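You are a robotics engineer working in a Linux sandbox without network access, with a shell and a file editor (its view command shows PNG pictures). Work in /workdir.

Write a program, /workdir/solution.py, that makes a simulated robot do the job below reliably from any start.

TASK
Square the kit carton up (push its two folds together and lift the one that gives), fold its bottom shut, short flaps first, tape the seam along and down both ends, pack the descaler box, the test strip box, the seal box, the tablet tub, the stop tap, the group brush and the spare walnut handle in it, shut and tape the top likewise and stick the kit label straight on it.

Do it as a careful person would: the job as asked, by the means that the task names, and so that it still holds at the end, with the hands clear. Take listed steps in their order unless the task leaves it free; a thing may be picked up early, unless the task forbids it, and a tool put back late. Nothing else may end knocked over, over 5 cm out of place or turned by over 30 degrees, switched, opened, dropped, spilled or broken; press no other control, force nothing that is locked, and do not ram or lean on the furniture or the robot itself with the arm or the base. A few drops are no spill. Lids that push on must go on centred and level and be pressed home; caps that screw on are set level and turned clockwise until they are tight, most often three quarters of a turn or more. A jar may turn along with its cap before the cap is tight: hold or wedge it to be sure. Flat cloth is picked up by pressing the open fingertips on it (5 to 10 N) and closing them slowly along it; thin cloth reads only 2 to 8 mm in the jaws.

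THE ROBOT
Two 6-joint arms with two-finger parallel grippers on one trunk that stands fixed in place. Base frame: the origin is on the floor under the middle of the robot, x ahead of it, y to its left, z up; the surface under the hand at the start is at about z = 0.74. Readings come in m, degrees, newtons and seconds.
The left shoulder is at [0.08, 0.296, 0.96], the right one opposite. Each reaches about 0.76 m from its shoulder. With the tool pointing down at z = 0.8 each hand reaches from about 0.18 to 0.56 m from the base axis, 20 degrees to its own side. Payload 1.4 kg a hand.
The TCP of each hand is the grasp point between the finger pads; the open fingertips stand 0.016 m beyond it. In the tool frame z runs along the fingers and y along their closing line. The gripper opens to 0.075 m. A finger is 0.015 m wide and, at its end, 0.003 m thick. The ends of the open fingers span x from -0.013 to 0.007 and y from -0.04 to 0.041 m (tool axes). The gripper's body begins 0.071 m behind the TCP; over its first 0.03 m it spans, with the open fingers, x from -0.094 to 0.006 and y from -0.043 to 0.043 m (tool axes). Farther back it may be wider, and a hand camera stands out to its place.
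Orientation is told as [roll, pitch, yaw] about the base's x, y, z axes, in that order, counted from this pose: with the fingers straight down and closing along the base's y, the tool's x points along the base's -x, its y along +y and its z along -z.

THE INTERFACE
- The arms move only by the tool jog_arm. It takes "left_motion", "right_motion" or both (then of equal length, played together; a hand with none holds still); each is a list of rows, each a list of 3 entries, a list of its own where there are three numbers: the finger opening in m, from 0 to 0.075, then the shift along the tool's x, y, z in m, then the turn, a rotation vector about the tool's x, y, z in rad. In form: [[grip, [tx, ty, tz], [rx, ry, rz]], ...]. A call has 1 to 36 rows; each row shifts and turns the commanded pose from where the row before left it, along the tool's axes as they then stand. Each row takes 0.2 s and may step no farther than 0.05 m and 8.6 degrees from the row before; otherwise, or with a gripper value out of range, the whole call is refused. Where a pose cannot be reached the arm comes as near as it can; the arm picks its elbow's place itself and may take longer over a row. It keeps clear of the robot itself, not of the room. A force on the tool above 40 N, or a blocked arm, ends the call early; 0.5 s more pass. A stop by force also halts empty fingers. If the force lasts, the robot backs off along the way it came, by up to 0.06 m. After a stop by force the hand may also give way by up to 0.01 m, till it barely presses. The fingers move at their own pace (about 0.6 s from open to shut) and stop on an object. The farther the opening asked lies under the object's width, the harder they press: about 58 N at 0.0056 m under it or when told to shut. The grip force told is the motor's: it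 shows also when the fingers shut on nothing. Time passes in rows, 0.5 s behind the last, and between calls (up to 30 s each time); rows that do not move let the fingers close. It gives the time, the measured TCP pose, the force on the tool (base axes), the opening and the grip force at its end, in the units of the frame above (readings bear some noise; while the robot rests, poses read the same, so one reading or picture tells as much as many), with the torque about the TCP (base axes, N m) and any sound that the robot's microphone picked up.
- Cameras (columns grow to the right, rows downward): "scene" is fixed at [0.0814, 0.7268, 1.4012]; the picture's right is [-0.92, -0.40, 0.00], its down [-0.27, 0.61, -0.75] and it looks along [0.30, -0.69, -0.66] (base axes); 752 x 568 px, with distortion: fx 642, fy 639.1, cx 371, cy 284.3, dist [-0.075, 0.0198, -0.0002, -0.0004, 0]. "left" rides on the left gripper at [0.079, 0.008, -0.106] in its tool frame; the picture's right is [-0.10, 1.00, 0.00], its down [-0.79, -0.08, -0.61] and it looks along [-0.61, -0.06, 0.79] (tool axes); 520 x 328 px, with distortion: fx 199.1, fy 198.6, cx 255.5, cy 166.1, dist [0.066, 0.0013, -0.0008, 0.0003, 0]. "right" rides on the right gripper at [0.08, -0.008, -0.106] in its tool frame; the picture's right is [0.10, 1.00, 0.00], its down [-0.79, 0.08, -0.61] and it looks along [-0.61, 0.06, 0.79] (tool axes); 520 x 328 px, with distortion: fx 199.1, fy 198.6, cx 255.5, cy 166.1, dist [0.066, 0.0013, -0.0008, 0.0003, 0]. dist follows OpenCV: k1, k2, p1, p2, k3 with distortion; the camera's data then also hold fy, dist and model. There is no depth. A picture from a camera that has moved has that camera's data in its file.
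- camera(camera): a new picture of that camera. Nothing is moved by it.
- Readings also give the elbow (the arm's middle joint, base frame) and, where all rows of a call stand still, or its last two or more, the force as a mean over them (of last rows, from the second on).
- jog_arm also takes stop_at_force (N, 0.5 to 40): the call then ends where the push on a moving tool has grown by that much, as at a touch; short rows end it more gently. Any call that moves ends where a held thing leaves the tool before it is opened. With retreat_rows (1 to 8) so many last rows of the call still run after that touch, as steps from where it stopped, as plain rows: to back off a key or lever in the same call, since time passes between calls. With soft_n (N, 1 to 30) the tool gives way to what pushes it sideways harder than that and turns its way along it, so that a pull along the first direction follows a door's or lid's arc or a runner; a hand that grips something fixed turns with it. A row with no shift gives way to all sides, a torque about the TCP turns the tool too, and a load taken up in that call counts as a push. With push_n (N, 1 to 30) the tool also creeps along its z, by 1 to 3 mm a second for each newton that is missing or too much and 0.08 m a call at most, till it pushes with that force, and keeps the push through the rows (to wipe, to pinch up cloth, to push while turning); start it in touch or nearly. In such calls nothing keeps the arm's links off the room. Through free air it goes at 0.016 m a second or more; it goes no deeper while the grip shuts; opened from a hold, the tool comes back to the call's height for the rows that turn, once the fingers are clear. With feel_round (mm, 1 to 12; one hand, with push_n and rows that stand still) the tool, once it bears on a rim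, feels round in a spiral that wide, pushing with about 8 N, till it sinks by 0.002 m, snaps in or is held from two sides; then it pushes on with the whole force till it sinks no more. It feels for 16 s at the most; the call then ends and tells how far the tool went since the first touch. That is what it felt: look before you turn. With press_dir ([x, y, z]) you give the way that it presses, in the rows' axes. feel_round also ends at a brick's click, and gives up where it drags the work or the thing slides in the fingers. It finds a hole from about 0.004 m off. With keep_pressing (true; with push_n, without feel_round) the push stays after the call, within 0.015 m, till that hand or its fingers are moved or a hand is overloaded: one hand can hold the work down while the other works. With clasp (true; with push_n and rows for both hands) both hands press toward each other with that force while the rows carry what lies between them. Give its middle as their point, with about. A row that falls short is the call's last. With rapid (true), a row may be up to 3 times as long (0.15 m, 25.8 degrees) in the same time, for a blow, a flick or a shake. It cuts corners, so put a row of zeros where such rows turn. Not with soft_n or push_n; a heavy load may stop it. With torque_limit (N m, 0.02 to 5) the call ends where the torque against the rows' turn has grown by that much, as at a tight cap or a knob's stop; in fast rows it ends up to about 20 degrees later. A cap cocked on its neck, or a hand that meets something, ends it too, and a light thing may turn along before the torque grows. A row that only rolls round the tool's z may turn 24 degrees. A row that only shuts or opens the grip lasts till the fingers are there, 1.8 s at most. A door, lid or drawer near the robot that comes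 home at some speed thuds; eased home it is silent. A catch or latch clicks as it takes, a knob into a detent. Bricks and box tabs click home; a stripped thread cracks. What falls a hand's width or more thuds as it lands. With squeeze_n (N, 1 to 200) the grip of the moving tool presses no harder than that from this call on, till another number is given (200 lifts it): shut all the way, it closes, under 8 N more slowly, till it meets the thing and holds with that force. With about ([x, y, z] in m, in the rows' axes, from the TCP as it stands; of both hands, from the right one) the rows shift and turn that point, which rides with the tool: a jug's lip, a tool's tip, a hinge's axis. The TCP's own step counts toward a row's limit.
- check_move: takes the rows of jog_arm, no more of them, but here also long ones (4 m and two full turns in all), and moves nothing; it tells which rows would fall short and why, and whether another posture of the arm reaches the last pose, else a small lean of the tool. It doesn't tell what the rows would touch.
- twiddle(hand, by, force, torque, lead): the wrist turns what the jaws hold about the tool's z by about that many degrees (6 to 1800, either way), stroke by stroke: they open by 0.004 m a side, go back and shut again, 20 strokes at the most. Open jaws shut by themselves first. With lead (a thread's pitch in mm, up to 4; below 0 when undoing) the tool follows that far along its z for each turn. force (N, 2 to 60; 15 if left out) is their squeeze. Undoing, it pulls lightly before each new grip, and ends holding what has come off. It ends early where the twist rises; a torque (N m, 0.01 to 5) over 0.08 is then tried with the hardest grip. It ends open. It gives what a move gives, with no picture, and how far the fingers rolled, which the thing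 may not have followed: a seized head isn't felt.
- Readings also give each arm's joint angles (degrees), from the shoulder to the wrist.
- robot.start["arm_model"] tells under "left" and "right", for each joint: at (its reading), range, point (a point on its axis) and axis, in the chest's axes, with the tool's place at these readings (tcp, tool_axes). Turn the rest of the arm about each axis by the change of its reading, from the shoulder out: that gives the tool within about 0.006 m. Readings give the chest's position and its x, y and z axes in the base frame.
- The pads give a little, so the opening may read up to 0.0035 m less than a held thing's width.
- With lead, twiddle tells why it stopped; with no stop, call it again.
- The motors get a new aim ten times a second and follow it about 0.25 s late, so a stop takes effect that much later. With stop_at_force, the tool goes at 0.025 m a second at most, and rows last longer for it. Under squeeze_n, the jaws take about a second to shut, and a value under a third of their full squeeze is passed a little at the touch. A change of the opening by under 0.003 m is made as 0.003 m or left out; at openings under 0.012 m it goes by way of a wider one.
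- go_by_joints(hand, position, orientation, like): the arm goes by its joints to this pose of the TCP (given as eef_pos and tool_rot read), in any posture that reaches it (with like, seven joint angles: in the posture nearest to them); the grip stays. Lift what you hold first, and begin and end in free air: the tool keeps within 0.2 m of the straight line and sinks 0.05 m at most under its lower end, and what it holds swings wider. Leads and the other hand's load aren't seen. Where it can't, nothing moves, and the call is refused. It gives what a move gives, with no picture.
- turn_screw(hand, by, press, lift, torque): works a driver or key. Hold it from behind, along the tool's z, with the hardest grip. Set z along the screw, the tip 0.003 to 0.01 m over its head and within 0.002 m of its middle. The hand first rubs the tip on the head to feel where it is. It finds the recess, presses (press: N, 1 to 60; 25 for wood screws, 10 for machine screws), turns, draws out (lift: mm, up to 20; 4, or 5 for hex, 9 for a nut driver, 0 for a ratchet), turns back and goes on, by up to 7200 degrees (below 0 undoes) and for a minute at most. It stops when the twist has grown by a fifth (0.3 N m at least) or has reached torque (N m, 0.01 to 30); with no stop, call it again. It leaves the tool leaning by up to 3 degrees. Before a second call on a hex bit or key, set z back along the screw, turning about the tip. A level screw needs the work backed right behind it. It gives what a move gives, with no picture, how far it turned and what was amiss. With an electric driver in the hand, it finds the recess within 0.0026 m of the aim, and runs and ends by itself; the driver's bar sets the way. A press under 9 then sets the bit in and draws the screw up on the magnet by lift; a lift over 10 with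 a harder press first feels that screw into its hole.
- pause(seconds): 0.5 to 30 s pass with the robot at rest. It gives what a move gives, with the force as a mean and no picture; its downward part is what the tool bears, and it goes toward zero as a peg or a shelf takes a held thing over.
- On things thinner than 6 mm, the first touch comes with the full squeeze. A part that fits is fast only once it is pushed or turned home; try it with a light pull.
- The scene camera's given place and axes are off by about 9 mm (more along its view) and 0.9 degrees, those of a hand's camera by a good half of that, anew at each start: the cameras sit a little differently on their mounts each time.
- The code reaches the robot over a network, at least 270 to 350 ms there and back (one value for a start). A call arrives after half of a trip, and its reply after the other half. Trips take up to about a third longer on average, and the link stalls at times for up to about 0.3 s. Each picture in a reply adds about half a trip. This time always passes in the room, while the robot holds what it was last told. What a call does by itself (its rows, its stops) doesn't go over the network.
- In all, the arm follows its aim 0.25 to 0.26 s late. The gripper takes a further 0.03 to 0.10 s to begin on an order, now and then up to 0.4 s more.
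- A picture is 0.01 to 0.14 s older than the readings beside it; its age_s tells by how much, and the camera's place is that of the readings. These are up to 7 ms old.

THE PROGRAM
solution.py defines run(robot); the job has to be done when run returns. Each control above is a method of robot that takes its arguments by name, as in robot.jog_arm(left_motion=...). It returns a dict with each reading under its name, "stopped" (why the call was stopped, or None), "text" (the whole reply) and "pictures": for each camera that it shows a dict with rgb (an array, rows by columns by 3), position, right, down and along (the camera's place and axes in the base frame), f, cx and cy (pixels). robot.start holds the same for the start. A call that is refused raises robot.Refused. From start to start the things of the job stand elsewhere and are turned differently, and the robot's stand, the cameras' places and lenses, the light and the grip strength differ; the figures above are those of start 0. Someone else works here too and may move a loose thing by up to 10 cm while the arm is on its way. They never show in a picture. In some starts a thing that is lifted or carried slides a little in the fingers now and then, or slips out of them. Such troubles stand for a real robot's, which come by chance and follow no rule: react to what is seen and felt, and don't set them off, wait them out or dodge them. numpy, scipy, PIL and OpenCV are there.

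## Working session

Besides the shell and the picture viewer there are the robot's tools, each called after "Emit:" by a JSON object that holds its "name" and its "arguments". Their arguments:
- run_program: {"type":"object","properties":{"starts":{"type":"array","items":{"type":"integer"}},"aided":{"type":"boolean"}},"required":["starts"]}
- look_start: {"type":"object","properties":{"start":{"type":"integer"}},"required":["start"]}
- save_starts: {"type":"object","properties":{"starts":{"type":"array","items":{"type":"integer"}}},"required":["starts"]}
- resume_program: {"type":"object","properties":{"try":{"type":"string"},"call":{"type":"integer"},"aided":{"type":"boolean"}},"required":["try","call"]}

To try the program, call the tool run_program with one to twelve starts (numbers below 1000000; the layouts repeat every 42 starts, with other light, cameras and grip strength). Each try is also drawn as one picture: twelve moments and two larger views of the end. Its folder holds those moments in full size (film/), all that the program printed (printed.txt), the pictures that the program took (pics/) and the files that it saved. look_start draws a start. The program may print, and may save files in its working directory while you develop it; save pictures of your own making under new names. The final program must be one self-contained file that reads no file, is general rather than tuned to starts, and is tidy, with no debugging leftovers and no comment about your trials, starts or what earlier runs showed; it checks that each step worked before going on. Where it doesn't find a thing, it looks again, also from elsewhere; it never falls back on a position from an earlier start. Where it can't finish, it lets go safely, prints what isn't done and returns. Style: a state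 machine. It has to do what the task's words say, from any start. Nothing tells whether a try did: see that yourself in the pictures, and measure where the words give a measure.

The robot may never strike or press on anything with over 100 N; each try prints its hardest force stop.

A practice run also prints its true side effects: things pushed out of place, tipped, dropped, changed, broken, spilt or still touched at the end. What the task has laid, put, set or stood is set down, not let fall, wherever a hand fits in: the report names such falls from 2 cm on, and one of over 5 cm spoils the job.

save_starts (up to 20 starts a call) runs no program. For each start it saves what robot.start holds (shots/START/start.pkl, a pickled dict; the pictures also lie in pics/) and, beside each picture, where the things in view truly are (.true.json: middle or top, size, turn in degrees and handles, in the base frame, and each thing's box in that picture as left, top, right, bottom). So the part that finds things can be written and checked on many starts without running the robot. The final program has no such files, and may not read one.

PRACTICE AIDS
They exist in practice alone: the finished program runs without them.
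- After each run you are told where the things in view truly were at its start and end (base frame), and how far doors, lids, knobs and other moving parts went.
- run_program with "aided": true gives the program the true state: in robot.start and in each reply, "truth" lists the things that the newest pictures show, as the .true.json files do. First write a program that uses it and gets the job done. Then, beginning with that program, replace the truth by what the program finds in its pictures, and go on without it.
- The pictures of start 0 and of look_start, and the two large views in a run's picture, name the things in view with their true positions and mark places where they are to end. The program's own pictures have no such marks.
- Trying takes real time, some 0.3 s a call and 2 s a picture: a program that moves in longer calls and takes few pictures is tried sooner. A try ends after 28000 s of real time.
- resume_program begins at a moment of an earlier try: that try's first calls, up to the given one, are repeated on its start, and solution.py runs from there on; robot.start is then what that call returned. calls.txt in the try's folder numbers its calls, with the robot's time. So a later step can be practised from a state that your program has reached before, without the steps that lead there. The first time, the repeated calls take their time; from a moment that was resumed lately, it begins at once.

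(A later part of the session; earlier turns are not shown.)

```bash
cd /workdir && cat src/camera.py src/survey.py src/dev.py src/devtail.py
```

```text
# ---------------------------------------------------------------- cameras and their calibration

FINGER_HULL = ((0.017, (-0.013, 0.008), (-0.001, 0.005)), (-0.03, (-0.04, 0.012), (-0.001, 0.02)),
               (-0.075, (-0.09, 0.012), (-0.012, 0.028)))


class Picture:
    """A picture with the lens's distortion taken out. Its camera's place and axes are those told
    until a calibration sets them."""

    def __init__(self, shot, hand=None):
        self.focus, self.centre = vec(shot["f"], shot.get("fy", shot["f"])), vec(shot["cx"], shot["cy"])
        K = np.array([[self.focus[0], 0, self.centre[0]], [0, self.focus[1], self.centre[1]], [0, 0, 1]])
        rgb = np.asarray(shot["rgb"], np.uint8)
        maps = cv2.initUndistortRectifyMap(K, vec(*shot.get("dist", [0] * 5)), None, K, rgb.shape[1::-1], cv2.CV_32FC1)
        self.rgb = cv2.remap(rgb, *maps, cv2.INTER_CUBIC, borderMode=cv2.BORDER_REPLICATE)
        self.hidden = 1 - cv2.remap(np.ones(rgb.shape[:2], np.uint8), *maps, cv2.INTER_NEAREST)
        self.place = vec(*shot["position"])
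        self.axes = Rot.from_matrix(np.column_stack([shot["right"], shot["down"], shot["along"]])).as_matrix()
        self.name, self.mount = "scene", (self.place, self.axes)
        self.labels = None
        if hand is not None:
            p, R = hand.reading.p, hand.reading.R
            self.name, self.q = hand.name, hand.q - GIVE * hand.torque
            self.mount = R.T @ (self.place - p), R.T @ self.axes
            self.hidden[int(0.72 * len(rgb)):] = 1
            for side in (-1, 1):
                finger = [[x, side * (hand.gap / 2 + y), z] for z, xs, ys in FINGER_HULL for x in xs for y in ys]
                outline = cv2.convexHull(self.project(p + np.array(finger) @ R.T)[0].astype(np.int32))
                cv2.fillConvexPoly(self.hidden, outline, 1)
                cv2.polylines(self.hidden, [outline], True, 1, 14)

    def project(self, points):
        """Pixels and depths of points."""
        local = (points - self.place) @ self.axes
        return local[..., :2] / np.maximum(local[..., 2:], 0.01) * self.focus + self.centre, local[..., 2]

    def hide(self, middles, radii):
        """Marks what these balls may cover."""
        pixels, depths = self.project(middles)
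        for pixel, depth, radius, distance in zip(pixels, depths, radii, norm(middles - self.place)):
            if depth > 0.3 * distance:
                size = 1.25 * radius * self.focus[0] * distance / depth ** 2
                cv2.circle(self.hidden, pixel.astype(int).tolist(), int(size) + 2, 1, -1)

    def sample(self, image, points):
        """An image of this picture's size at a grid of points; 0 outside of it."""
        pixels, depths = self.project(points)
        pixels[depths < 0.03] = -9
        return cv2.remap(image, pixels.astype(np.float32), None, cv2.INTER_LINEAR)

    def features(self):
        """Rays to the picture's features, in the camera's axes, and their looks."""
        grey = cv2.cvtColor(self.rgb, cv2.COLOR_RGB2GRAY)
        points, looks = cv2.SIFT_create(1200, contrastThreshold=0.015).detectAndCompute(grey, 1 - self.hidden)
        if len(points) < 2:
            return np.zeros((2, 3)), np.zeros((2, 128), np.float32)
        flat = (np.array([point.pt for point in points]) - 0.25 - self.centre) / self.focus
        return unit(np.c_[flat, np.ones(len(flat))]), np.sqrt(looks / looks.sum(1)[:, None])


def match_features(pictures):
    """For the features that two pictures share: both pictures' numbers and both rays."""
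    features = [picture.features() for picture in pictures]
    found = []
    for a, (rays_a, looks_a) in enumerate(features):
        for b, (rays_b, looks_b) in enumerate(features[:a]):
            if norm(pictures[a].place - pictures[b].place) < 0.03:
                continue
            likeness = looks_a @ looks_b.T
            i, j = np.arange(len(likeness)), likeness.argmax(1)
            best, mutual = likeness[i, j], likeness.argmax(0)[j] == i
            likeness[i, j] = -1
            good = mutual & (1 - best < 0.64 * (1 - likeness.max(1))) & (norm(rays_a - rays_b[j]) > 0.015)
            if good.sum() >= 6:
                found.append((np.full(good.sum(), a), np.full(good.sum(), b), rays_a[good], rays_b[j[good]]))
    if not found:
        raise Trouble("the pictures have nothing in common")
    return [np.concatenate(part) for part in zip(*found)]


def epipolar_system(places, axes, matches, scale):
    """Normal equations for shifting and turning each camera so that matched rays meet, and by what they miss."""
    A, B, rays_a, rays_b = matches
    a, b = np.einsum("nij,nj->ni", axes[A], rays_a), np.einsum("nij,nj->ni", axes[B], rays_b)
    length = norm(places[B] - places[A], keepdims=True)
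    t = (places[B] - places[A]) / length
    ab, ta, tb = np.cross(a, b), np.cross(t, a), np.cross(t, b)
    size = np.sqrt((ta ** 2 + tb ** 2).sum(1, keepdims=True) + 0.01)
    miss = (t * ab).sum(1, keepdims=True)
    by_shift = (ab - t * miss) / length
    slopes = np.hstack([-by_shift, np.cross(tb, a), by_shift, np.cross(b, ta)]) / size
    miss = (miss / size)[:, 0]
    weight = 0.3 / (1 + (miss / scale) ** 2) / scale
    columns = np.hstack([A[:, None] * 6 + np.arange(6), B[:, None] * 6 + np.arange(6)])
    J = sparse.csr_matrix(((slopes * weight[:, None]).ravel(), columns.ravel(), np.arange(len(miss) + 1) * 12),
                          shape=(len(miss), 6 * len(places)))
    return (J.T @ J).toarray(), J.T @ (weight * miss), miss


class Calibration:
    """How far cameras and arms are from where they are read, in mm and degrees: each camera's shift and turn
    on its mount, then for each arm its joints' offsets and the TCP's error in a middle posture."""
    SPREAD = np.r_[4, 4, 9, [0.6] * 3, ([3, 3, 6] + [0.4] * 3 + [0.3] * 3 + [3] * 3 + [1.5] * 3) * 2]
    PLACE = {"scene": 0, "left": 6, "right": 21}

    POSTURE = vec(0, 20, 85, 75, 90, 0)

    def __init__(self):
        self.errors = np.zeros(len(self.SPREAD))

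    def arm(self, name, errors=None):
        own = (self.errors if errors is None else errors)[self.PLACE[name] + 6:][:9]
        q = self.POSTURE
        return TrueArm(name, own[:6], own[6:] / 1000 + Arm(name).forward(q).p - TrueArm(name, own[:6]).forward(q).p)

    def cameras(self, pictures, errors):
        places, axes = (np.array(part) for part in zip(*(picture.mount for picture in pictures)))
        for name, k in self.PLACE.items():
            own = [i for i, picture in enumerate(pictures) if picture.name == name]
            places[own] += axes[own] @ errors[k:k + 3] / 1000
            axes[own] = axes[own] @ Rot.from_rotvec(errors[k + 3:k + 6], degrees=True).as_matrix()
            if own and name != "scene":
                p, R = self.arm(name, errors).chain(np.array([pictures[i].q for i in own]))[:2]
                places[own], axes[own] = p + np.einsum("nij,nj->ni", R, places[own]), R @ axes[own]
        return places, axes

    def apply(self, pictures):
        for picture, place, axes in zip(pictures, *self.cameras(pictures, self.errors)):
            picture.place, picture.axes = place, axes

    def fit(self, pictures):
        """Finds the errors from what the pictures share; returns how many matches agree with them."""
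        matches = match_features(pictures)
        for scale in np.geomspace(0.08, 0.003, 24):
            places, axes = self.cameras(pictures, self.errors)
            H, g, miss = epipolar_system(places, axes, matches, scale)
            moved = (self.cameras(pictures, self.errors + step) for step in np.eye(len(self.errors)) * 0.01)
            J = np.array([np.c_[p - places, rotvec(R @ axes.transpose(0, 2, 1))].ravel() / 0.01 for p, R in moved])
            self.errors -= np.linalg.solve(J @ H @ J.T + np.diag(self.SPREAD ** -2), J @ g + self.errors / self.SPREAD ** 2)
        self.apply(pictures)
        return (np.abs(miss) < 0.005).sum()


def view_of(target, distance, azimuth, elevation, roll=0.0):
    """The pose in which a hand's camera, looking this way, shows the target above the fingers."""
    way = cos(elevation) * heading(azimuth) - sin(elevation) * Z
    R = turn(way, roll) @ tool_axes(way, -sin(elevation) * heading(azimuth) - cos(elevation) * Z) @ turn(Y, 14)
    return Pose(target - distance * way - R @ vec(0.08, 0, -0.106), R)


# ---------------------------------------------------------------- the job

class Job(Rig):
    def __init__(self, robot):
        super().__init__(robot)
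        self.calibration = Calibration()

    def picture(self, hand=None):
        name = hand.name if hand else "scene"
        picture = Picture(self.take({**self.reply, "heard": None, **self.robot.camera(camera=name)})["pictures"][name], hand)
        self.calibration.apply([picture])
        return picture

    def park(self, *hands):
        for hand in hands:
            self.swing(hand, Pose(vec(0.27, 0.42 * hand.arm.side, 0.99), DOWN))

    def tour(self, hand, poses):
        """Pictures from these poses, taken in a short order."""
        pictures, poses = [], list(poses)
        while poses:
            pose = poses.pop(int(np.argmin([joint_distance(hand.q, hand.arm.solve(pose)) for pose in poses])))
            self.swing(hand, pose)
            self.pause(0.5)
            pictures.append(self.picture(hand))
        return pictures

    def survey(self):
        """Looks at the table from many postures and learns from it where cameras and hands truly are."""
        self.blocks = {"things": block(vec(0.6, 0), 0, (0.9, 1.6, 0.1)), "card": block(vec(0.82, 0), 0, (0.4, 1.0, 0.32))}
        self.park(self.left, self.right)
        pictures = [self.picture()]
        chance = np.random.default_rng(1)
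        for hand in self.hands.values():
            s = hand.arm.side
            poses = [view_of(on_table((x, s * y)), 0.36, s * azimuth, elevation) for x, y, azimuth, elevation in
                     ((0.28, 0.0, -40, 72), (0.48, 0.0, -30, 65), (0.6, 0.22, -10, 60), (0.3, 0.3, 0, 76), (0.45, 0.45, 20, 68))]
            while len(poses) < 16:
                target = chance.uniform((0.45, -0.25, TABLE), (0.85, 0.25, 0.95))
                way = target - chance.uniform((0.15, -0.15, 0.92), (0.55, 0.5, 1.25)) * [1, s, 1]
                pose = view_of(target, norm(way), bearing(way), np.degrees(np.arcsin(-way[2] / norm(way))), chance.uniform(-100, 100))
                if hand.arm.reach(pose) > 8 and self.room(hand, hand.arm.inverse(pose))[0] > 0.04:
                    poses.append(pose)
            pictures += self.tour(hand, poses)
            self.park(hand)
        agreeing = self.calibration.fit(pictures)
        if agreeing < 1000:
            raise Trouble("the cameras could not be calibrated")
        for hand in self.hands.values():
            hand.arm = self.calibration.arm(hand.name)
            hand.aim = hand.arm.forward(hand.wanted)
        self.pictures = pictures


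import builtins, sys, pickle, os, traceback, time
_log = open("log.txt", "w", buffering=1)
def print(*a, **k):
    builtins.print(*a, **k, file=_log)
np.set_printoptions(suppress=True,linewidth=200,precision=4)
def start_no(): return int(os.path.basename(os.getcwd()).split('start')[-1].split('_')[0])
TRUTH={};FRESH=set();NCALL=[0]
def show(rig,tag="",*hands):
    s=f"{NCALL[0]} {rig.reply['time_s']:.0f}s {tag}"
    for h in hands:
        P=h.pose;s+=f" | {h.name[0]} {P.p.round(3)} off{((P.p-h.aim.p)*1000).round(0).astype(int)} {angle_between(P.R,h.aim.R):.0f}d g{h.gap*1000:.0f}"
    print(s,rig.heard.strip(),parts());rig.heard=""
def theta():
    w=[TRUTH[n]['now'] if 'back' not in n else 180-TRUTH[n]['now'] for n in FRESH if n.endswith(' wall')]
    return w[0] if w else None
def parts():
    T=TRUTH;s=""
    if 'kit carton' in FRESH: t=T['kit carton'];s+=f"C{t['centre']} y{t['yaw']:.0f} t{t['tilt']:.0f} "
    if theta() is not None: s+=f"th={theta():.0f} "
    for n in sorted(FRESH):
        if 'flap' in n and abs(T[n]['now'])>=2: s+="".join(w[0] for w in n.split()[2:4])+f"={T[n]['now']:.0f} "
    return s
_rec=open("rec.pkl","wb");_take=Rig.take
def _dtake(self,reply):
    NCALL[0]+=1
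    if 'truth' in reply: FRESH.clear();FRESH.update(t['name'] for t in reply['truth']);TRUTH.update({t['name']:t for t in reply['truth']})
    if 'out of reach' in reply['text']: print('!!',[l[:150] for l in reply['text'].split('\n') if 'out of reach' in l])
    r=_take(self,reply)
    pickle.dump(dict(n=NCALL[0],state={h.name:(h.pose.p,h.pose.R,h.aim.p,h.aim.R,h.torque) for h in self.hands.values()},**{k:v for k,v in reply.items() if k not in('pictures','text')}),_rec);_rec.flush()
    return r
Rig.take=_dtake
_play=Rig.play
def _dplay(self,paths,**o):
    for h,P in paths.items():
        k=[h.arm.reach(p) for p in P];i=int(np.argmin(k))
        if k[i]<-2: print('!! reach',NCALL[0],h.name,i,len(P),round(k[i],1),P[i].p.round(3),None if k[i]==-50 else h.arm.inverse(P[i]).round())
    return _play(self,paths,**o)
Rig.play=_dplay
def dump_pictures(pics,name):
    pickle.dump([dict(p.__dict__) for p in pics],open(name,'wb'))

_run=run
def run(robot):
    import traceback
    try: _run(robot)
    except Exception: print(traceback.format_exc()[-900:])
```

```bash
cd /workdir && cat src/things.py lib.py tmp/find.py tmp/ov.py mk.sh l.sh v.sh
```

```text
# ---------------------------------------------------------------- finding things in pictures

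# Tones of the materials as log red/green, log blue/green and log green, less those of the table.
TONES = {"table": [(0, 0, 0), (-0.02, -0.01, -0.6), (0.1, 0.03, 0.1)],
         "green": [(-0.3, -0.26, -0.3), (-0.5, -0.36, -0.9), (-0.15, -0.17, -0.2)],
         "blue": [(-0.1, 0.62, -0.5), (-0.12, 0.48, -0.9)],
         "yellow": [(0.5, -0.95, 0), (0.5, -0.85, -0.7)],
         "orange": [(0.95, -0.53, -0.4), (0.97, -0.55, -1.1)],
         "cardboard": [(0.56, -0.22, -0.3), (0.54, -0.25, -1.1)],
         "brass": [(0.48, -0.52, -0.5), (0.25, -0.55, -0.7)],
         "tape": [(0.73, -0.5, -0.45)],
         "red": [(1.3, 0.02, -0.8)],
         "walnut": [(0.88, -0.16, -1.0)],
         "black": [(0.3, 0.1, -1.2), (0.25, 0.05, -2.0)],
         "white": [(0.35, 0.12, 0.35), (0.34, 0.05, 0.05)],
         "grey": [(0.33, 0.05, -0.45)]}
MATERIALS = list(TONES) + ["hidden"]
TONE_WEIGHTS = np.float32([1, 1, 0.3])


def tones(picture):
    logs = np.log(cv2.GaussianBlur(picture.rgb.astype(np.float32), (0, 0), 0.7) + 8)
    return np.dstack([logs[..., 0] - logs[..., 1], logs[..., 2] - logs[..., 1], logs[..., 1]])


def grid(xs, ys, height=0.0):
    return np.stack(np.broadcast_arrays(xs[:, None], ys[None], TABLE + height), -1)


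def table_tone(pictures):
    """The table's tone in the pictures of one camera."""
    points = grid(np.arange(0.3, 0.62, 0.01), np.arange(-0.5, 0.5, 0.01))
    seen = np.vstack([picture.sample(tones(picture), points)[picture.sample(1 - picture.hidden, points) > 0]
                      for picture in pictures])
    green = seen[(seen[:, 0] - 0.5 * seen[:, 1] < -0.05) & (seen[:, 1] < 0.1) & (seen[:, 2] > 3.8)]
    return np.median(green, 0) if len(green) > 50 else vec(-0.34, -0.15, 5.05)


def classify(picture, table):
    """Gives each pixel the number of its material."""
    own = (tones(picture) - np.float32(table)) * TONE_WEIGHTS
    known = np.float32(sum(TONES.values(), [])) * TONE_WEIGHTS
    numbers = np.repeat(np.arange(len(TONES)), [len(some) for some in TONES.values()])
    picture.labels = np.uint8(numbers[(own @ known.T - (known ** 2).sum(1) / 2).argmax(-1)])
    picture.labels[picture.hidden > 0] = MATERIALS.index("hidden")


def showing(picture, *materials):
    return np.isin(picture.labels, [MATERIALS.index(name) for name in materials])


def evidence(picture, materials, others=-0.3):
    """How much each pixel speaks for a thing of these materials. Print on it and its blurred rim count as its own."""
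    own = cv2.morphologyEx(np.uint8(showing(picture, *materials)), cv2.MORPH_CLOSE, np.ones((5, 5), np.uint8))
    rim = (cv2.dilate(own, np.ones((3, 3), np.uint8)) > 0) & (others > -0.5)
    worth = np.select([picture.hidden > 0, showing(picture, "table"), (own > 0) | rim], [0, -1, 1], others)
    return cv2.GaussianBlur(np.float32(worth), (0, 0), 1.0)


def slab(x0, x1, half, z0, z1):
    return np.array([[x, y, z] for x in (x0, x1) for y in (-half, half) for z in (z0, z1)])


def disc(x, y, radius, z0, z1):
    return np.array([vec(x, y, z) + radius * heading(a) for a in range(0, 360, 20) for z in (z0, z1)])


class Window:
    """The part of a picture round some convex parts, enlarged, with what each pixel is worth."""

    def __init__(self, picture, parts, worth):
        self.picture = picture
        pixels, depths = picture.project(np.vstack(parts))
        margin = 0.03 * picture.focus[0] / max(depths.min(), 0.05)
        self.corner = np.maximum(pixels.min(0) - margin, 0)
        extent = np.maximum(np.minimum(pixels.max(0) + margin, picture.rgb.shape[1::-1]) - self.corner, 1)
        self.zoom = np.clip(300 / extent.max(), 1, 4)
        cut = lambda image: cv2.warpAffine(image, self.zoom * np.c_[np.eye(2), -self.corner], (extent * self.zoom).astype(int))
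        self.shown = cut(np.float32(picture.hidden == 0)) * (depths.min() > 0.03)
        self.seen = float(np.vdot(self.cover(parts), self.shown))
        whole = cv2.contourArea(cv2.convexHull(np.float32(pixels))) * self.zoom ** 2
        self.share = min(1.0, self.seen / max(min(whole, sum(map(cv2.contourArea, self.outlines(parts))) / 256), 1))
        self.worth = cut(worth(picture)) if self.seen > 100 else None

    def outlines(self, parts):
        return [cv2.convexHull(np.clip((self.picture.project(part)[0] - self.corner) * self.zoom * 16, -1e5, 1e5).astype(np.int32))
                for part in parts]

    def cover(self, parts):
        mask = np.zeros(self.shown.shape, np.float32)
        for outline in self.outlines(parts):
            cv2.fillConvexPoly(mask, outline, 1, cv2.LINE_8, 4)
        return mask


def fit_outline(parts_of, values, steps, pictures, materials, others=-0.3):
    """Changes the values, in ever smaller steps, till the outline of parts_of(values) lies on the materials.
    Returns them with the agreement (1 at best) and with how many whole views of it there are."""
    values, steps = vec(*values), vec(*steps)
    windows = [Window(picture, parts_of(values), lambda picture: evidence(picture, materials, others)) for picture in pictures]
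    windows = sorted((window for window in windows if window.worth is not None),
                     key=lambda window: -window.seen * window.share / window.zoom ** 2)[:6]
    if not windows:
        return values, 0.0, 0.0

    def score(values):
        parts = parts_of(values)
        return sum(float(np.vdot(window.cover(parts), window.worth)) / window.zoom ** 2 for window in windows)

    best = score(values)
    for size in (1, 0.5, 0.25, 0.12):
        for _ in range(8):
            before = best
            for step in np.diag(steps * size)[steps > 0]:
                for sign in (1, -1):
                    other = score(values + sign * step)
                    if other > best:
                        best, values = other, values + sign * step
                        break
            if best == before:
                break
    return values, best / sum(window.seen / window.zoom ** 2 for window in windows), sum(window.share for window in windows)


class Thing:
    """A rigid thing on the table. It is known by the outline of its convex parts in their materials."""

    def __init__(self, name, materials, parts, size, others=-0.3, yaws=range(0, 360, 15), offset=0.0):
        self.name, self.materials, self.parts, self.size = name, materials, parts, vec(*size)
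        self.others, self.yaws, self.offset = others, yaws, offset
        self.at, self.yaw = None, 0.0

    def placed(self, values):
        return [on_table(values) + part @ turn(Z, values[2]).T for part in self.parts]

    def block(self):
        return block(self.at + turn(Z, self.yaw) @ (self.offset + np.zeros(3)), self.yaw, self.size)

    def guesses(self, pictures, near, within, allowed):
        """The likeliest places and turns: where the parts' tops show their materials, with something else round them."""
        cell = 0.004 if self.size[0] < 0.2 else 0.008
        half = int(np.abs(np.vstack(self.parts)[:, :2]).max() * 1.42 / cell) + 5
        xs, ys = (np.arange(-within - half * cell, within + half * cell, cell) + middle for middle in near[:2])
        images = [evidence(picture, self.materials, -1.0) for picture in pictures]
        maps = []
        for part in self.parts:
            points = grid(xs, ys, np.median(part[:, 2]) if self.size[2] < 0.1 else 0.0)
            views = np.array([picture.sample(image, points) * (unit(picture.place - points)[..., 2] > 0.5)
                              for picture, image in zip(pictures, images)])
            maps.append(np.float32(views.sum(0) / (np.abs(views).sum(0) + 0.3)))
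        found, barred = [], ~allowed(grid(xs[half:-half], ys[half:-half]))
        for yaw in self.yaws:
            feet = np.zeros((len(self.parts), 2 * half + 1, 2 * half + 1), np.uint8)
            for foot, part in zip(feet, self.parts):
                outline = ((part @ turn(Z, yaw).T)[:, 1::-1] / cell + half) * 16
                cv2.fillConvexPoly(foot, cv2.convexHull(outline.astype(np.int32)), 1, cv2.LINE_8, 4)
            ring = cv2.dilate(feet.max(0), np.ones((9, 9), np.uint8)) - cv2.dilate(feet.max(0), np.ones((3, 3), np.uint8))
            match = sum(cv2.matchTemplate(seen, np.float32(foot / feet.sum() - ring / ring.sum() / len(maps)), cv2.TM_CCORR)
                        for seen, foot in zip(maps, feet))
            match[barred] = -9
            i, j = np.unravel_index(match.argmax(), match.shape)
            found.append((match[i, j], xs[i + half], ys[j + half], yaw))
        found.sort(reverse=True)
        return [found[0][1:]] + [guess[1:] for guess in found if abs(wrap(guess[3] - found[0][3])) > 60][:1]

    def find(self, pictures, near, within, allowed):
        """Looks for the thing round a place; tells whether it was seen."""
        steps = (0.004, 0.004, min(6.0, 0.5 / self.size[0]) * (len(self.yaws) > 1))
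        fits = [fit_outline(self.placed, guess, steps, pictures, self.materials, self.others)
                for guess in self.guesses(pictures, near, within, allowed)]
        values, self.agreement, views = max(fits, key=lambda fit: fit[1] * min(fit[2], 1))
        if self.agreement < 0.4 or views < 0.6:
            return False
        self.at, self.yaw = on_table(values), wrap(values[2])
        return True


def box_thing(name, material, length, width, height):
    return Thing(name, [material], [slab(-length / 2, length / 2, width / 2, 0, height)], (length, width, height),
                 others=-0.1, yaws=range(0, 180, 15))


def kit_items():
    return [box_thing("descaler box", "green", 0.095, 0.048, 0.034),
            box_thing("test strip box", "orange", 0.075, 0.034, 0.022),
            box_thing("seal box", "yellow", 0.06, 0.05, 0.026),
            Thing("tablet tub", ["blue"], [disc(0, 0, 0.026, 0.03, 0.039)], (0.052, 0.052, 0.039), others=-0.6, yaws=[0]),
            Thing("stop tap", ["brass", "red"], [slab(-0.026, 0.026, 0.0105, 0, 0.021), slab(-0.019, 0.019, 0.005, 0.03, 0.036)],
                  (0.052, 0.024, 0.036), others=0.0, yaws=range(0, 180, 15)),
            Thing("group brush", ["black"], [slab(-0.0635, 0.04, 0.007, 0, 0.013), slab(0.04, 0.0635, 0.01, 0, 0.027)],
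                  (0.127, 0.022, 0.03), others=0.6),
            Thing("spare walnut handle", ["walnut"], [slab(-0.0575, 0.01, 0.013, 0.002, 0.026), slab(0.01, 0.042, 0.009, 0.005, 0.023),
                                                      slab(0.042, 0.0575, 0.004, 0.01, 0.018)], (0.115, 0.032, 0.028), others=0.6)]


def tools():
    facing = range(-135, -44, 9)
    leaflet = np.vstack([slab(-0.21, 0.21, 0.096, 0, 0), slab(-0.21, 0.21, 0, 0.265, 0.265) + 0.07 * Y])
    return [Thing("tape gun", ["blue"], [slab(-0.06, 0.06, 0.011, 0.014, 0.044), disc(0.135, 0.027, 0.037, 0.05, 0.055)],
                  (0.307, 0.125, 0.058), others=-0.6, offset=vec(0.094, 0.018, 0)),
            Thing("label", ["white"], [slab(-0.038, 0.038, 0.057, 0.075, 0.075)], (0.12, 0.148, 0.075),
                  others=-0.8, yaws=facing, offset=0.012 * Y),
            Thing("leaflet", ["white", "grey"], [leaflet], (0.42, 0.193, 0.265), others=0.0, yaws=facing)]


def table_edges(pictures):
    """The table's near and left edge."""
    xs, ys = np.arange(0.05, 0.9, 0.005), np.arange(-0.5, 0.9, 0.005)
    seen = sum(picture.sample(np.float32(showing(picture, "table")), grid(xs, ys)) for picture in pictures) > 1.5
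    return xs[np.argmax(seen.sum(1) > 30)], ys[::-1][np.argmax(seen.sum(0)[::-1] > 25)]


import pickle,sys,time,json,glob,os
for _f in open('/workdir/src/ORDER').read().split(): exec(open(f'/workdir/src/{_f}').read())
np.set_printoptions(suppress=True,linewidth=200,precision=3)
def load_pics(f):
    out=[]
    for d in pickle.load(open(f,'rb')):
        p=Picture.__new__(Picture);p.__dict__.update(d);out.append(p)
    return out
def recs(run):
    f=open(run+'/rec.pkl','rb');o=[]
    while 1:
        try:o.append(pickle.load(f))
        except EOFError:return o
def truths(run,upto=10**9):
    T={}
    for r in recs(run):
        if r['n']<=upto: T.update({t['name']:t for t in r.get('truth',[])})
    return T
def save(name,im): cv2.imwrite(f'/workdir/tmp/{name}.png',np.ascontiguousarray(im[...,::-1]).astype(np.uint8))
def old_survey(s):
    run=f'/workdir/runs/069_start{s}';Rr=[r for r in recs(run)];P=[]
    for d in pickle.load(open(run+'/survey.pkl','rb')):
        shot=dict(rgb=d['rgb'],f=d['focus'][0],fy=d['focus'][1],cx=d['centre'][0],cy=d['centre'][1],dist=d['dist'],position=d['place'],right=d['axes'][:,0],down=d['axes'][:,1],along=d['axes'][:,2])
        H={h:Hand(h,Rr[1]) for h in HANDS};h=None
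        if d['name']!='scene':
            h=H[d['name']];R=d['axes']@d['mount'][1].T;h.reading=Pose(d['place']-R@d['mount'][0],R);h.q=d['q']
        p=Picture(shot,h)
        for o in H.values():
            if o is not h:
                if o.name=='left' or h is None or True: m,r=o.balls(o.arm.solve(Pose(vec(0.27,0.42*o.arm.side,0.99),DOWN)));p.hide(m[0],r)
        P.append(p)
    for n in('scene','left','right'):
        t=table_tone([p for p in P if p.name==n])
        for p in P:
            if p.name==n: classify(p,t)
    return P,truths(run,101)
COL=np.array([(120,200,160),(0,100,0),(0,60,255),(255,255,0),(255,120,0),(170,130,80),(150,150,0),(255,170,120),(255,0,0),(110,40,20),(0,0,0),(255,255,255),(160,160,160),(90,0,90)],np.uint8)
exec(open('lib.py').read())
names={'tape gun':'blue tape gun','label':'kit label'}
for s in (1,2,6,8,14,16):
    P,T=old_survey(s);o=f'{s}: '
    nx,ly=table_edges(P);o+=f'edges {nx:.3f} {ly:.3f} ';B=[]
    al=lambda p:(p[...,0]>nx)&(p[...,1]<ly)&(p[...,0]<nx+0.68)&np.all([distance_to(p,b)>0 for b in B],0)
    for t in tools()+kit_items():
        t0=time.time();ok=t.find(P,vec(0.5,0),0.55,al);B+=[t.block()] if ok and t.size[2]>.05 else [];g=T.get(names.get(t.name,t.name))
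        if ok and g:
            c=vec(*g.get('handles',[g['centre']])[0]);e=((t.at-c)@turn(Z,g['yaw']))[:2]*1000
            o+=f"{t.name.split()[-2 if 'box' in t.name else -1][:5]} {e[0]:.0f},{e[1]:.0f},{wrap(t.yaw-g['yaw'],360 if len(t.yaws)>12 else 180)*(len(t.yaws)>1):.0f} q{t.agreement:.2f}|"
        else: o+=f'{t.name} {ok} {t.agreement:.2f}|'
    print(o,f'{time.time()-t0:.1f}s')
save('a',np.vstack([np.hstack([P[i].rgb[:240],COL[P[i].labels][:240]]) for i in (1,4,17)]))
exec(open('lib.py').read())
exec(open('src/things.py').read().replace('agreement < 0.4','agreement < 0'));rows=[]
for s,k in ((6,0),(14,0),(6,5),(14,5),(6,6)):
    P,T=old_survey(s);t=kit_items()[k];g=T[t.name];t.find(P,vec(*g['centre']),0.03,lambda p:p[...,0]>0);parts=t.placed([*t.at[:2],t.yaw]);print(t.agreement,t.yaw,g['yaw'])
    W=[Window(p,parts,lambda p:evidence(p,t.materials,t.others)) for p in P];W=sorted((w for w in W if w.worth is not None),key=lambda w:-w.seen*w.share/w.zoom**2)[:4];r=[]
    for w in W:
        for src in (w.picture.rgb,COL[w.picture.labels]):
            im=cv2.warpAffine(src,w.zoom*np.c_[np.eye(2),-w.corner],w.shown.shape[::-1]);cv2.polylines(im,w.outlines(parts),True,(255,0,255),1,8,4);r.append(cv2.resize(im,(180,180)))
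    rows.append(np.hstack(r))
save('a',np.vstack(rows))
#!/bin/bash
# usage: mk.sh exp.py  -> solution.py from the parts plus an experiment
cd /workdir; cat $(cat src/ORDER | sed 's#^#src/#') src/dev.py "$@" src/devtail.py > solution.py && python3 -m py_compile solution.py
#!/bin/bash
# l.sh [n] : logs of the newest n runs (or $R)
for R in ${R:-$(ls -d /workdir/runs/* | sort -V | tail -${1:-1})}; do echo "== $(basename $R)"; cut -c1-${W:-220} $R/log.txt | tail -${T:-400}; grep -v '^$' $R/printed.txt | tail -12; done
#!/bin/bash
# v.sh out cols scale glob...   montage from the newest run (or $R)
R=${R:-$(ls -d /workdir/runs/* | sort -V | tail -1)}; o=$1; c=$2; s=$3; shift 3
cd $R; python3 /workdir/tools_montage.py /workdir/tmp/$o.png $c $s $(for g in "$@"; do ls $g; done)
```

```bash
cd /workdir && for f in st1 st2 st3 st4 e27 st5 e32; do echo "#### $f"; cat exp/$f.py; done
```

```text
#### st1
TABLE=0.74
def frame(rig):
    c,yw=front(rig);c[2]=TABLE;u=heading(yw);return c,u,np.cross(Z,u)
def tip_pose(tip,z,x):
    z=unit(z);return tip-0.016*z,tool_axes(z,x)
def both(rig,A,B,n=None,**o):
    n=n or max(len(line(rig.aim['left'],A)),len(line(rig.aim['right'],B)))
    return rig.play({'left':line(rig.aim['left'],A,count=n),'right':line(rig.aim['right'],B,count=n)},**o)
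def square(rig,side=-1):
    c,u,w=frame(rig)
    o=side*w
    if side<0: pin=lambda tip:tip_pose(tip,-Z-np.tan(np.radians(25))*o+np.tan(np.radians(15))*u,-u)
    else: pin=lambda tip:tip_pose(tip,-Z-np.tan(np.radians(6))*o+np.tan(np.radians(30))*u,-w)
    G=0.075
    def fork(tip,p):
        a=np.radians(p);z=-np.cos(a)*u-np.sin(a)*Z;up=-np.sin(a)*u+np.cos(a)*Z
        return tip_pose(tip+G/2*up,z,-w)
    rig.grip={'left':0.0,'right':G}
    E=c-0.03*u+0.137*o;R0=c+0.305*u+0.04*o;P0=E+0.012*o
    rig.swing(left=pin(P0+0.05*Z),right=fork(R0+0.06*Z,68))
    both(rig,loaded('left',pin(P0),(P0,-2*Z)),fork(R0-0.002*Z,68),8);show(rig,'table');z0=rig.pose('left')[0][2]
    rig.move('left',pin(P0+0.025*Z))
    dz=z0-pin(P0)[0][2];cmd=P0+(dz+0.006)*Z
    for k in range(4):
        rig.move('left',pin(cmd-k*0.007*o),step=0.004);h=rig.pose('left')[0][2]-z0;show(rig,f'h {h:.4f}',['left'])
        cmd[2]+=0.7*(0.007-h)
    P1=cmd-0.021*o;P1[2]=0.744+dz
    rig.move('left',loaded('left',pin(P1),(P1,-7*Z)),step=0.004);show(rig,f"pinned {rig.pose('left')[0][2]-z0:.4f}",['left'])
    rig.picture('scene');parts(rig)
    c,u,w=frame(rig);o=side*w
    e=lambda th:np.cos(np.radians(th))*u+np.sin(np.radians(th))*Z
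    p=68
    def B(th,H,V,Wc=0,d=None,at=0.04):
        if d is None: d=np.interp(th,[10,60],[0.007,0.018])
        tip=c+0.12*u+0.004*Z+at*o+0.17*e(th)+0.004*e(th-90)-d*e(max(th,p))
        return loaded('right',fork(tip,p),(tip,-H*u+V*Z+Wc*H*o))
    B1=lambda th,k=1:B(th,k*np.interp(th,[2,25,60],[3.5,4,3.8]),k*np.interp(th,[2,25,60],[1,0.6,-0.3]),0.45)
    rig.move('right',B1(2),step=0.008);show(rig,'touch',['right'])
    t=2
    for top in (30,62):
        rig.move('right',*[B1(th) for th in np.linspace(t,top,11)[1:]]);show(rig,f'top {top}');parts(rig);t=top
    rig.robot.pause(seconds=10)
    rig.move('right',*[B1(th,np.interp(th,[15,60],[0.1,0.8])) for th in np.arange(60,5,-5)]);parts(rig)
    q,R=rig.aim['right'];rig.move('right',(q+0.03*u,R));parts(rig)
    stop=lambda tip:tip_pose(tip,-np.cos(np.radians(33))*Z+np.sin(np.radians(33))*u,-w)
    q,R=rig.pose('left')
    rig.move('left',(q+0.003*Z,R),(q+0.04*Z+0.005*o,R),step=0.015);parts(rig)
    rig.picture('scene');c,u,w=frame(rig);S=c-0.12*u+0.001*Z;t=theta(rig)
    rig.move('left',(q+0.04*Z+0.005*o-0.14*u,R),stop(S-0.025*u+0.05*Z),stop(S-0.025*u));show(rig,'by fold');parts(rig)
    A=lambda H:loaded('left',stop(S),(S,-2*Z+H*u))
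    dd=lambda th:np.interp(th,[10,60,90,135],[0.016,0.022,0.024,0.034])
    q,R=B(t,0,0,0,dd(t),0);rig.move('right',(q+0.025*u,R))
    both(rig,A(2),B(t,2,0,0,dd(t),0),6);show(rig,'stop');parts(rig)
    Hs=lambda th:np.interp(th,[15,45,60,90,110,135],[8,6.5,5.5,3.5,2,1])
    Vs=lambda th:np.interp(th,[15,45,60,90,100,120,135],[0,-1.5,-2,-4,-6,-5,-4])
    both(rig,A(8),B(t,8,0,0,dd(t),0),6);show(rig,'H8');parts(rig)
    for top in (25,40,60,80,100):
        T=np.linspace(t,top,8)[1:]
        rig.play({'left':[A(Hs(th)) for th in T],'right':[B(th,Hs(th),Vs(th),0,dd(th),0) for th in T]});show(rig,f'top {top}');parts(rig);t=top
    rig.picture('scene')
    rig.move('left',stop(S-0.04*u+0.04*Z),stop(S-0.14*u+0.14*Z));parts(rig)
    for top in (118,136):
        rig.move('right',*[B(th,Hs(th),Vs(th),0,dd(th),0) for th in np.arange(t,top+.1,3.)]);show(rig,f'top {top}');parts(rig);t=top
    rig.picture('scene')
    rig.robot.pause(seconds=10)
    rig.move('right',*[B(th,0,np.interp(th,[95,130],[3,-2]),0,dd(th),0) for th in np.arange(135,84,-5)]);parts(rig)
    q,R=rig.aim['right'];rig.move('right',(q+0.05*u+0.05*Z,R));parts(rig)
    rig.picture('scene')
def clasp_pose(h,c,u,phi,gap,force=0,gam=73,cam=1):
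    s=SIDE[h];g=np.radians(gam);w=np.cross(Z,u)
    d=turn(-u,phi)@w
    tip=c-s*(0.122+gap)*u
    P=tip_pose(tip,np.cos(g)*d+s*np.sin(g)*u,cam*s*u)
    return loaded(h,P,(tip,force*s*u+(0.5*Z if force else 0*Z)))
def quarter(rig,c,u,down,fore,spread,to=vec(0.36,0,0)):
    """c: middle of the walls; down, fore: how far the carton reaches below and ahead of it"""
    rig.grip={h:spread for h in HANDS}
    p0=37
    rig.swing(**{h:(clasp_pose(h,c+0.08*Z,u,p0+15,0.06)) for h in HANDS})
    both(rig,*[clasp_pose(h,c,u,p0,0.03) for h in HANDS])
    both(rig,*[clasp_pose(h,c,u,p0,0,4) for h in HANDS],n=8);show(rig,'clasp');parts(rig);rig.picture('scene')
    path={h:[] for h in HANDS};y0=bearing(u)
    steps=[(0,0.01),(0,0.025)]+[(a,0.03) for a in np.arange(5,90.1,5)]+[(90,0.02),(90,0.01),(90,0.003),(90,-0.003)]
    for a,lift in steps:
        k=a/90;m=c+k*(to-c);m[2]=TABLE+down*np.cos(np.radians(a))+fore*np.sin(np.radians(a))+lift
        uu=heading(y0+k*(-90-y0))
        for h in HANDS: path[h].append(clasp_pose(h,m,uu,p0+a,0,4))
    rig.play({h:path[h][:11] for h in HANDS});show(rig,'half');parts(rig);rig.picture('scene')
    rig.play({h:path[h][11:] for h in HANDS});show(rig,'down');parts(rig)
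    m[2]+=0.003
    both(rig,*[clasp_pose(h,m,uu,p0+90,0.04) for h in HANDS],n=6);parts(rig);rig.picture('scene')
    both(rig,*[clasp_pose(h,m+0.1*Z,uu,p0+45,0.06) for h in HANDS])
def wallz(rig):
    T=truth(rig);return [T[n]['centre'][2] for n in('kit carton left wall','kit carton right wall') if n in T]
#### st2
def tilt(rig):
    T=truth(rig);return T['kit carton']['tilt'] if 'kit carton' in T else None
def quarter(rig,c,u,down,fore,back,up=0.0,to=vec(0.36,0,0),p0=37,dp=90,F=4,gam=74):
    """c: middle of the walls; down, fore: how far the carton reaches below and ahead of it; hold `back` behind it"""
    rig.grip={h:0.0 for h in HANDS};w=np.cross(Z,u)
    cp=lambda h,*a:clasp_pose(h,*a,gam=gam)
    c=c-back*w+up*Z;fore+=back;down+=up
    rig.swing(**{h:(cp(h,c+0.1*Z,u,p0+15,0.05)) for h in HANDS})
    both(rig,*[cp(h,c,u,p0,0.025) for h in HANDS])
    both(rig,*[cp(h,c,u,p0,0,F) for h in HANDS],n=8);show(rig,'clasp');parts(rig);rig.picture('scene')
    y0=bearing(u)
    steps=[(0,0.005)]+[(a,0.012) for a in np.arange(5,90.1,5)]+[(90,0.012),(90,0.006),(90,0.0),(90,-0.005)]
    path={h:[] for h in HANDS}
    for a,lift in steps:
        k=a/90;m=c+k*(to-c);m[2]=TABLE+down*np.cos(np.radians(a))+fore*np.sin(np.radians(a))+lift
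        uu=heading(y0+k*(-90-y0))
        for h in HANDS: path[h].append(cp(h,m,uu,p0+k*dp,0,F))
    for i,j in ((0,4),(4,7),(7,10),(10,13),(13,16),(16,19),(19,99)):
        rig.play({h:path[h][i:j] for h in HANDS});show(rig,f'a {steps[:j][-1]}');parts(rig)
        if j==10: rig.picture('scene')
    m[2]+=0.003
    both(rig,*[cp(h,m,uu,p0+dp,0.04) for h in HANDS],n=6);parts(rig);rig.picture('scene')
    both(rig,*[cp(h,m+0.05*Z,uu,p0+dp/2,0.08) for h in HANDS])
#### st3
def box(rig):
    """middle of the walls, long axis (to the right), from truth"""
    T=truth(rig)
    if 'kit carton left wall' in T and 'kit carton right wall' in T:
        a,b=T['kit carton left wall']['centre'],T['kit carton right wall']['centre']
        u=unit(vec(*b)-vec(*a));u=u if u[1]<0 else -u
        return (vec(*a)+vec(*b))/2,u,np.cross(Z,u)
    t=T['kit carton'];u=heading(t['yaw']);u=u if u[1]<0 else -u;w=np.cross(Z,u)
    return vec(*t['centre'])+0.087*w,u,w
def dump(rig):
    for t in truth(rig).values():
        if 'carton' in t['name'] or 'tape' in t['name']: print({k:v for k,v in t.items() if k not in('box','shut_open','moves','handles')})
def find_gun(rig):
    rig.swing(right=lookat('right',vec(0.42,-0.45,0.76),0.3,-20,65));rig.picture('right')
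    g=truth(rig)['blue tape gun'];return g,turn(Z,g['yaw']),vec(*g['handles'][0])
def long_pose(h,top,u,phi,F=0,r=0.07,dz=0,out=0):
    w=np.cross(Z,u);s=SIDE[h];i=-s*w;a=np.radians(phi)
    along=np.interp(phi,[30,50,75],[0,0.02,0.06])
    tip=top-(0.087+out)*i+r*(np.cos(a)*Z+np.sin(a)*i)+0.002*(np.sin(a)*Z-np.cos(a)*i)+dz*Z-s*along*u
    if h=='left': p,R=tip_pose(tip,-Z+0.8*u,-w);p=p-0.006*R[:,0]
    else: p,R=tip_pose(tip,-Z-0.8*u+0.8*w,-w);p=p+np.interp(phi,[0,60],[0.008,0])*R[:,0]
    return loaded(h,(p,R),(tip,F*(np.cos(a)*i-np.sin(a)*Z)))
#### st4
def flap_axes(i,d,lam,kap):
    """fingers down, closing along i; leaning to point along i by lam and along d by kap"""
    return turn(np.cross(i,Z),lam)@turn(np.cross(d,Z),kap)@tool_axes(-Z,-d)
def away(h,p,d): return d if d@(p-arm_base(h))>0 else -d
def pinch_square(rig,goal,az,kap=20):
    c,u,w=box(rig);th=theta(rig)
    def G(h,c,u,shear,dz=0,out=0):
        uu=turn(Z,shear)@u;s=SIDE[h]
        return c+(0.047+0.086-0.02+dz)*Z-s*(0.122+out)*u,flap_axes(s*uu,np.cross(Z,uu),0,kap)
    rig.grip={h:0.045 for h in HANDS};sh=th-90
    rig.swing(**{h:G(h,c,u,sh,0.055,0.1) for h in HANDS})
    both(rig,*[G(h,c,u,sh,0.055) for h in HANDS])
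    both(rig,*[G(h,c,u,sh) for h in HANDS]);show(rig,'down');parts(rig)
    rig.play({h:[G(h,c,u,sh)+(0.0,)] for h in HANDS},squeeze_n=30);show(rig,'pinch');parts(rig)
    a0=bearing(u);goal=vec(goal[0],goal[1],c[2])
    rig.play({h:[G(h,c+k*(goal-c),heading(a0+k*(az-180-a0)),sh*(1-k)) for k in np.linspace(0,1,10)] for h in HANDS});show(rig,'sq');parts(rig)
    c=goal;u=heading(az-180);sh=0
    for k in range(2):
        sh+=90-theta(rig);both(rig,*[G(h,c,u,sh) for h in HANDS],n=2);show(rig,f'sq {sh}');parts(rig)
    rig.play({h:[G(h,c,u,sh)+(0.045,)] for h in HANDS});parts(rig)
def pad_pose(h,top,i,half,d,phi,F,G,lam,kap,r=0.06,dz=0,out=0,along=0):
    a=np.radians(phi)
    tip=top-(half+out)*i+r*(np.cos(a)*Z+np.sin(a)*i)+0.002*(np.sin(a)*Z-np.cos(a)*i)+dz*Z+along*d
    R=flap_axes(i,d,lam,kap);y=R[:,1]*np.sign(R[:,1]@i)
    return loaded(h,(tip+G/2*y-0.016*R[:,2],R),(tip,F*(np.cos(a)*i-np.sin(a)*Z)))
def fold_short(rig,kap=20):
    c,u,w=box(rig);top=c+0.047*Z;G=0.045
    P=lambda h,phi,F=0,**k:pad_pose(h,top,SIDE[h]*u,0.122,w,phi,F,G,np.interp(phi,[0,60,90],[15,22,25]),kap,**k)
    both(rig,*[P(h,0,out=0.012) for h in HANDS]);show(rig,'ready');parts(rig)
    t=0;Ff=lambda a:np.interp(a,[0,15],[1,5.5])
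    for goal,k,hold in ((15,1,0),(45,1,0),(90,1,0),(135,1,3),(70,0,0)):
        A=np.linspace(t,goal,int(abs(goal-t)/6)+2)[1:];t=goal
        rig.play({h:[P(h,a,F=k*Ff(a)) for a in A] for h in HANDS});show(rig,f'phi {goal}');parts(rig)
        if hold: rig.picture('scene');rig.robot.pause(seconds=hold)
    both(rig,*[P(h,70,dz=0.09,out=0.05) for h in HANDS]);parts(rig)
def long_pose(h,top,u,phi,F=0,dz=0,out=0):
    w=np.cross(Z,u);s=SIDE[h];i=-s*w;a=np.radians(phi)
    along=np.interp(phi,[40,60,85],[0,0.015,0.04]);r=np.interp(phi,[30,90],[0.062,0.055])
    tip=top-(0.087+out)*i+r*(np.cos(a)*Z+np.sin(a)*i)+0.002*(np.sin(a)*Z-np.cos(a)*i)+dz*Z-s*along*u
    z=-Z+0.5*i+0.7*u if h=='left' else -Z+1.0*i-0.3*u
    P=tip_pose(tip,z,-X)
    return loaded(h,P,(tip,F*(np.cos(a)*i-np.sin(a)*Z)))
def fold_long(rig,hold=1):
    c,u,w=box(rig);top=c+0.051*Z
    P=lambda h,*a,**k:long_pose(h,top,u,*a,**k)
    rig.grip={h:0.0 for h in HANDS}
    rig.swing(**{h:P(h,0,dz=0.06,out=0.035) for h in HANDS})
    both(rig,*[P(h,0,out=0.03) for h in HANDS]);show(rig,'ready');parts(rig)
    t=0;Ff=lambda a:np.interp(a,[0,15],[1,7.5])
    for goal,k,hold in ((0,1,0),(15,1,0),(30,1,0),(50,1,0),(70,1,0),(90,1,hold),(35,0,0)):
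        A=np.linspace(t,goal,int(abs(goal-t)/6)+2)[1:];t=goal
        rig.play({h:[P(h,a,F=k*Ff(a)) for a in A] for h in HANDS});show(rig,f'phi {goal}');parts(rig)
        if hold: rig.picture('scene');rig.robot.pause(seconds=hold)
    both(rig,*[P(h,35,dz=0.04,out=0.05) for h in HANDS]);parts(rig)
#### e27
def fold_short(rig,kap=12,top_goal=150):
    c,u,w=box(rig);top=c+0.047*Z;G=0.045;rig.grip={h:G for h in HANDS}
    P=lambda h,phi,F=0,**k:pad_pose(h,top,SIDE[h]*u,0.120,w,phi,F,G,np.interp(phi,[0,60,90,120,150],[15,22,22,15,5]),kap,along=np.interp(phi,[0,45],[0,-0.028]),**k)
    both(rig,*[P(h,0,out=0.012) for h in HANDS]);show(rig,'ready');parts(rig)
    t=0;Ff=lambda a:np.interp(a,[0,15,90,150],[1,5.5,5.5,8.5])
    for goal,k,hold in ((15,1,0),(45,1,0),(90,1,0),(120,1,0),(135,1,0),(top_goal,1,4),(75,0,0)):
        A=np.linspace(t,goal,int(abs(goal-t)/6)+2)[1:];t=goal
        rig.play({h:[P(h,a,F=k*Ff(a)) for a in A] for h in HANDS});show(rig,f'phi {goal}');parts(rig)
        if hold: rig.picture('scene');rig.last=rig.robot.pause(seconds=hold);parts(rig)
    both(rig,*[P(h,70,dz=0.06,out=0.04) for h in HANDS]);parts(rig)
def run(robot):
    rig=Rig(robot);rig.picture('scene')
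    fold_short(rig);rig.picture('scene')
    fold_long(rig,4);rig.picture('scene')
#### st5
def pinch_fold(h,top,i,half,d,phi,V=0,kap=25,dz=0,depth=0.03,more=0):
    a=np.radians(phi)
    R=flap_axes(i,d,-phi-more,kap)
    tip=top-half*i+(0.086-depth)*(np.cos(a)*Z+np.sin(a)*i)+dz*Z
    return loaded(h,(tip-0.016*R[:,2],R),(tip,-V*Z))
def press_pose(h,top,i,half,d,phi,V=0,kap=25,dz=0,r=0.064,G=0.075,along=0):
    a=np.radians(phi);R=flap_axes(i,d,0,kap)
    tip=top-half*i+r*(np.cos(a)*Z+np.sin(a)*i)+0.002*(np.sin(a)*Z-np.cos(a)*i)+dz*Z+along*d
    return loaded(h,(tip+G/2*i-0.016*R[:,2],R),(tip,-V*Z))
def fold_long(rig):
    for s in (1,-1):
        rig.picture('scene');c,u,w=box(rig);top=c+0.051*Z;i=s*w
        P=lambda *a,**k:pinch_fold('left',top,i,0.087,u,*a,**k)
        rig.grip['left']=0.045
        rig.swing(left=P(0,0,dz=0.06));rig.move('left',P(0,0),step=0.015)
        rig.set_grip('left',0,squeeze_n=200);rig.move('left',P(0,5))
        rig.play({'left':[P(a,5,more=min(a,5)) for a in np.arange(5,51,5)]});show(rig,'pinched',['left']);parts(rig)
        robot=rig.robot;robot.pause(seconds=2)
        rig.play({'left':[P(a,2) for a in (45,40,35,30,25)]})
        rig.set_grip('left',0.04);rig.move('left',P(25,0,depth=-0.03));rig.picture('scene');parts(rig)
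        c,u,w=box(rig);top=c+0.051*Z;i=s*w
        Q=lambda *a,**k:press_pose('left',top,i,0.087,u,*a,**k)
        rig.grip['left']=0.075
        rig.move('left',Q(25,dz=0.05),Q(22,dz=0.005),step=0.02);parts(rig)
        for A in ((30,35,40),(45,50,55,60),(68,76,84,90)):
            rig.play({'left':[Q(a,np.interp(a,[25,60,90],[0,3,5 if s>0 else 11])) for a in A]});show(rig,f'press {A[-1]}',['left']);parts(rig)
        rig.picture('scene');robot.pause(seconds=2)
        rig.move('left',Q(70,dz=0.01),Q(70,dz=0.09));parts(rig)
#### e32
def long_pose(h,top,u,phi,dz=0,out=0,F=0):
    w=np.cross(Z,u);s=SIDE[h];i=-s*w;a=np.radians(phi)
    along=np.interp(phi,[35,55,85],[0.0,0.025,0.05]);r=np.interp(phi,[30,90],[0.068,0.06])
    tip=top-(0.087+out)*i+r*(np.cos(a)*Z+np.sin(a)*i)+0.002*(np.sin(a)*Z-np.cos(a)*i)+dz*Z-s*along*u
    z=-Z+0.5*i+0.6*u if h=='left' else -Z+0.7*i-0.4*u
    return loaded(h,tip_pose(tip,z,-X),(tip,F*(np.cos(a)*i-np.sin(a)*Z)))
def finish_long(rig,hold=2):
    c,u,w=box(rig);top=c+0.051*Z
    P=lambda h,*a,**k:long_pose(h,top,u,*a,**k)
    rig.grip={h:0.0 for h in HANDS}
    rig.swing(**{h:P(h,20,dz=0.05,out=0.025) for h in HANDS})
    both(rig,*[P(h,20,out=0.015) for h in HANDS]);show(rig,'ready');parts(rig)
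    t=20
    for goal in (30,45,60,75,92):
        A=np.linspace(t,goal,int(abs(goal-t)/5)+1)[1:];t=goal
        rig.play({h:[P(h,a,F=np.interp(a,[25,50,90],[0,4,6])) for a in A] for h in HANDS});show(rig,f'phi {goal}');parts(rig)
    rig.picture('scene');rig.robot.pause(seconds=hold)
    rig.play({h:[P(h,a) for a in (80,70,60,50)] for h in HANDS})
    both(rig,*[P(h,50,dz=0.05,out=0.06) for h in HANDS]);parts(rig)
def run(robot):
    rig=Rig(robot);rig.picture('scene')
    rig.swing(right=(vec(0.3,-0.25,1.03),turn(Y,-20)@DOWN))
    finish_long(rig);rig.picture('scene')
```

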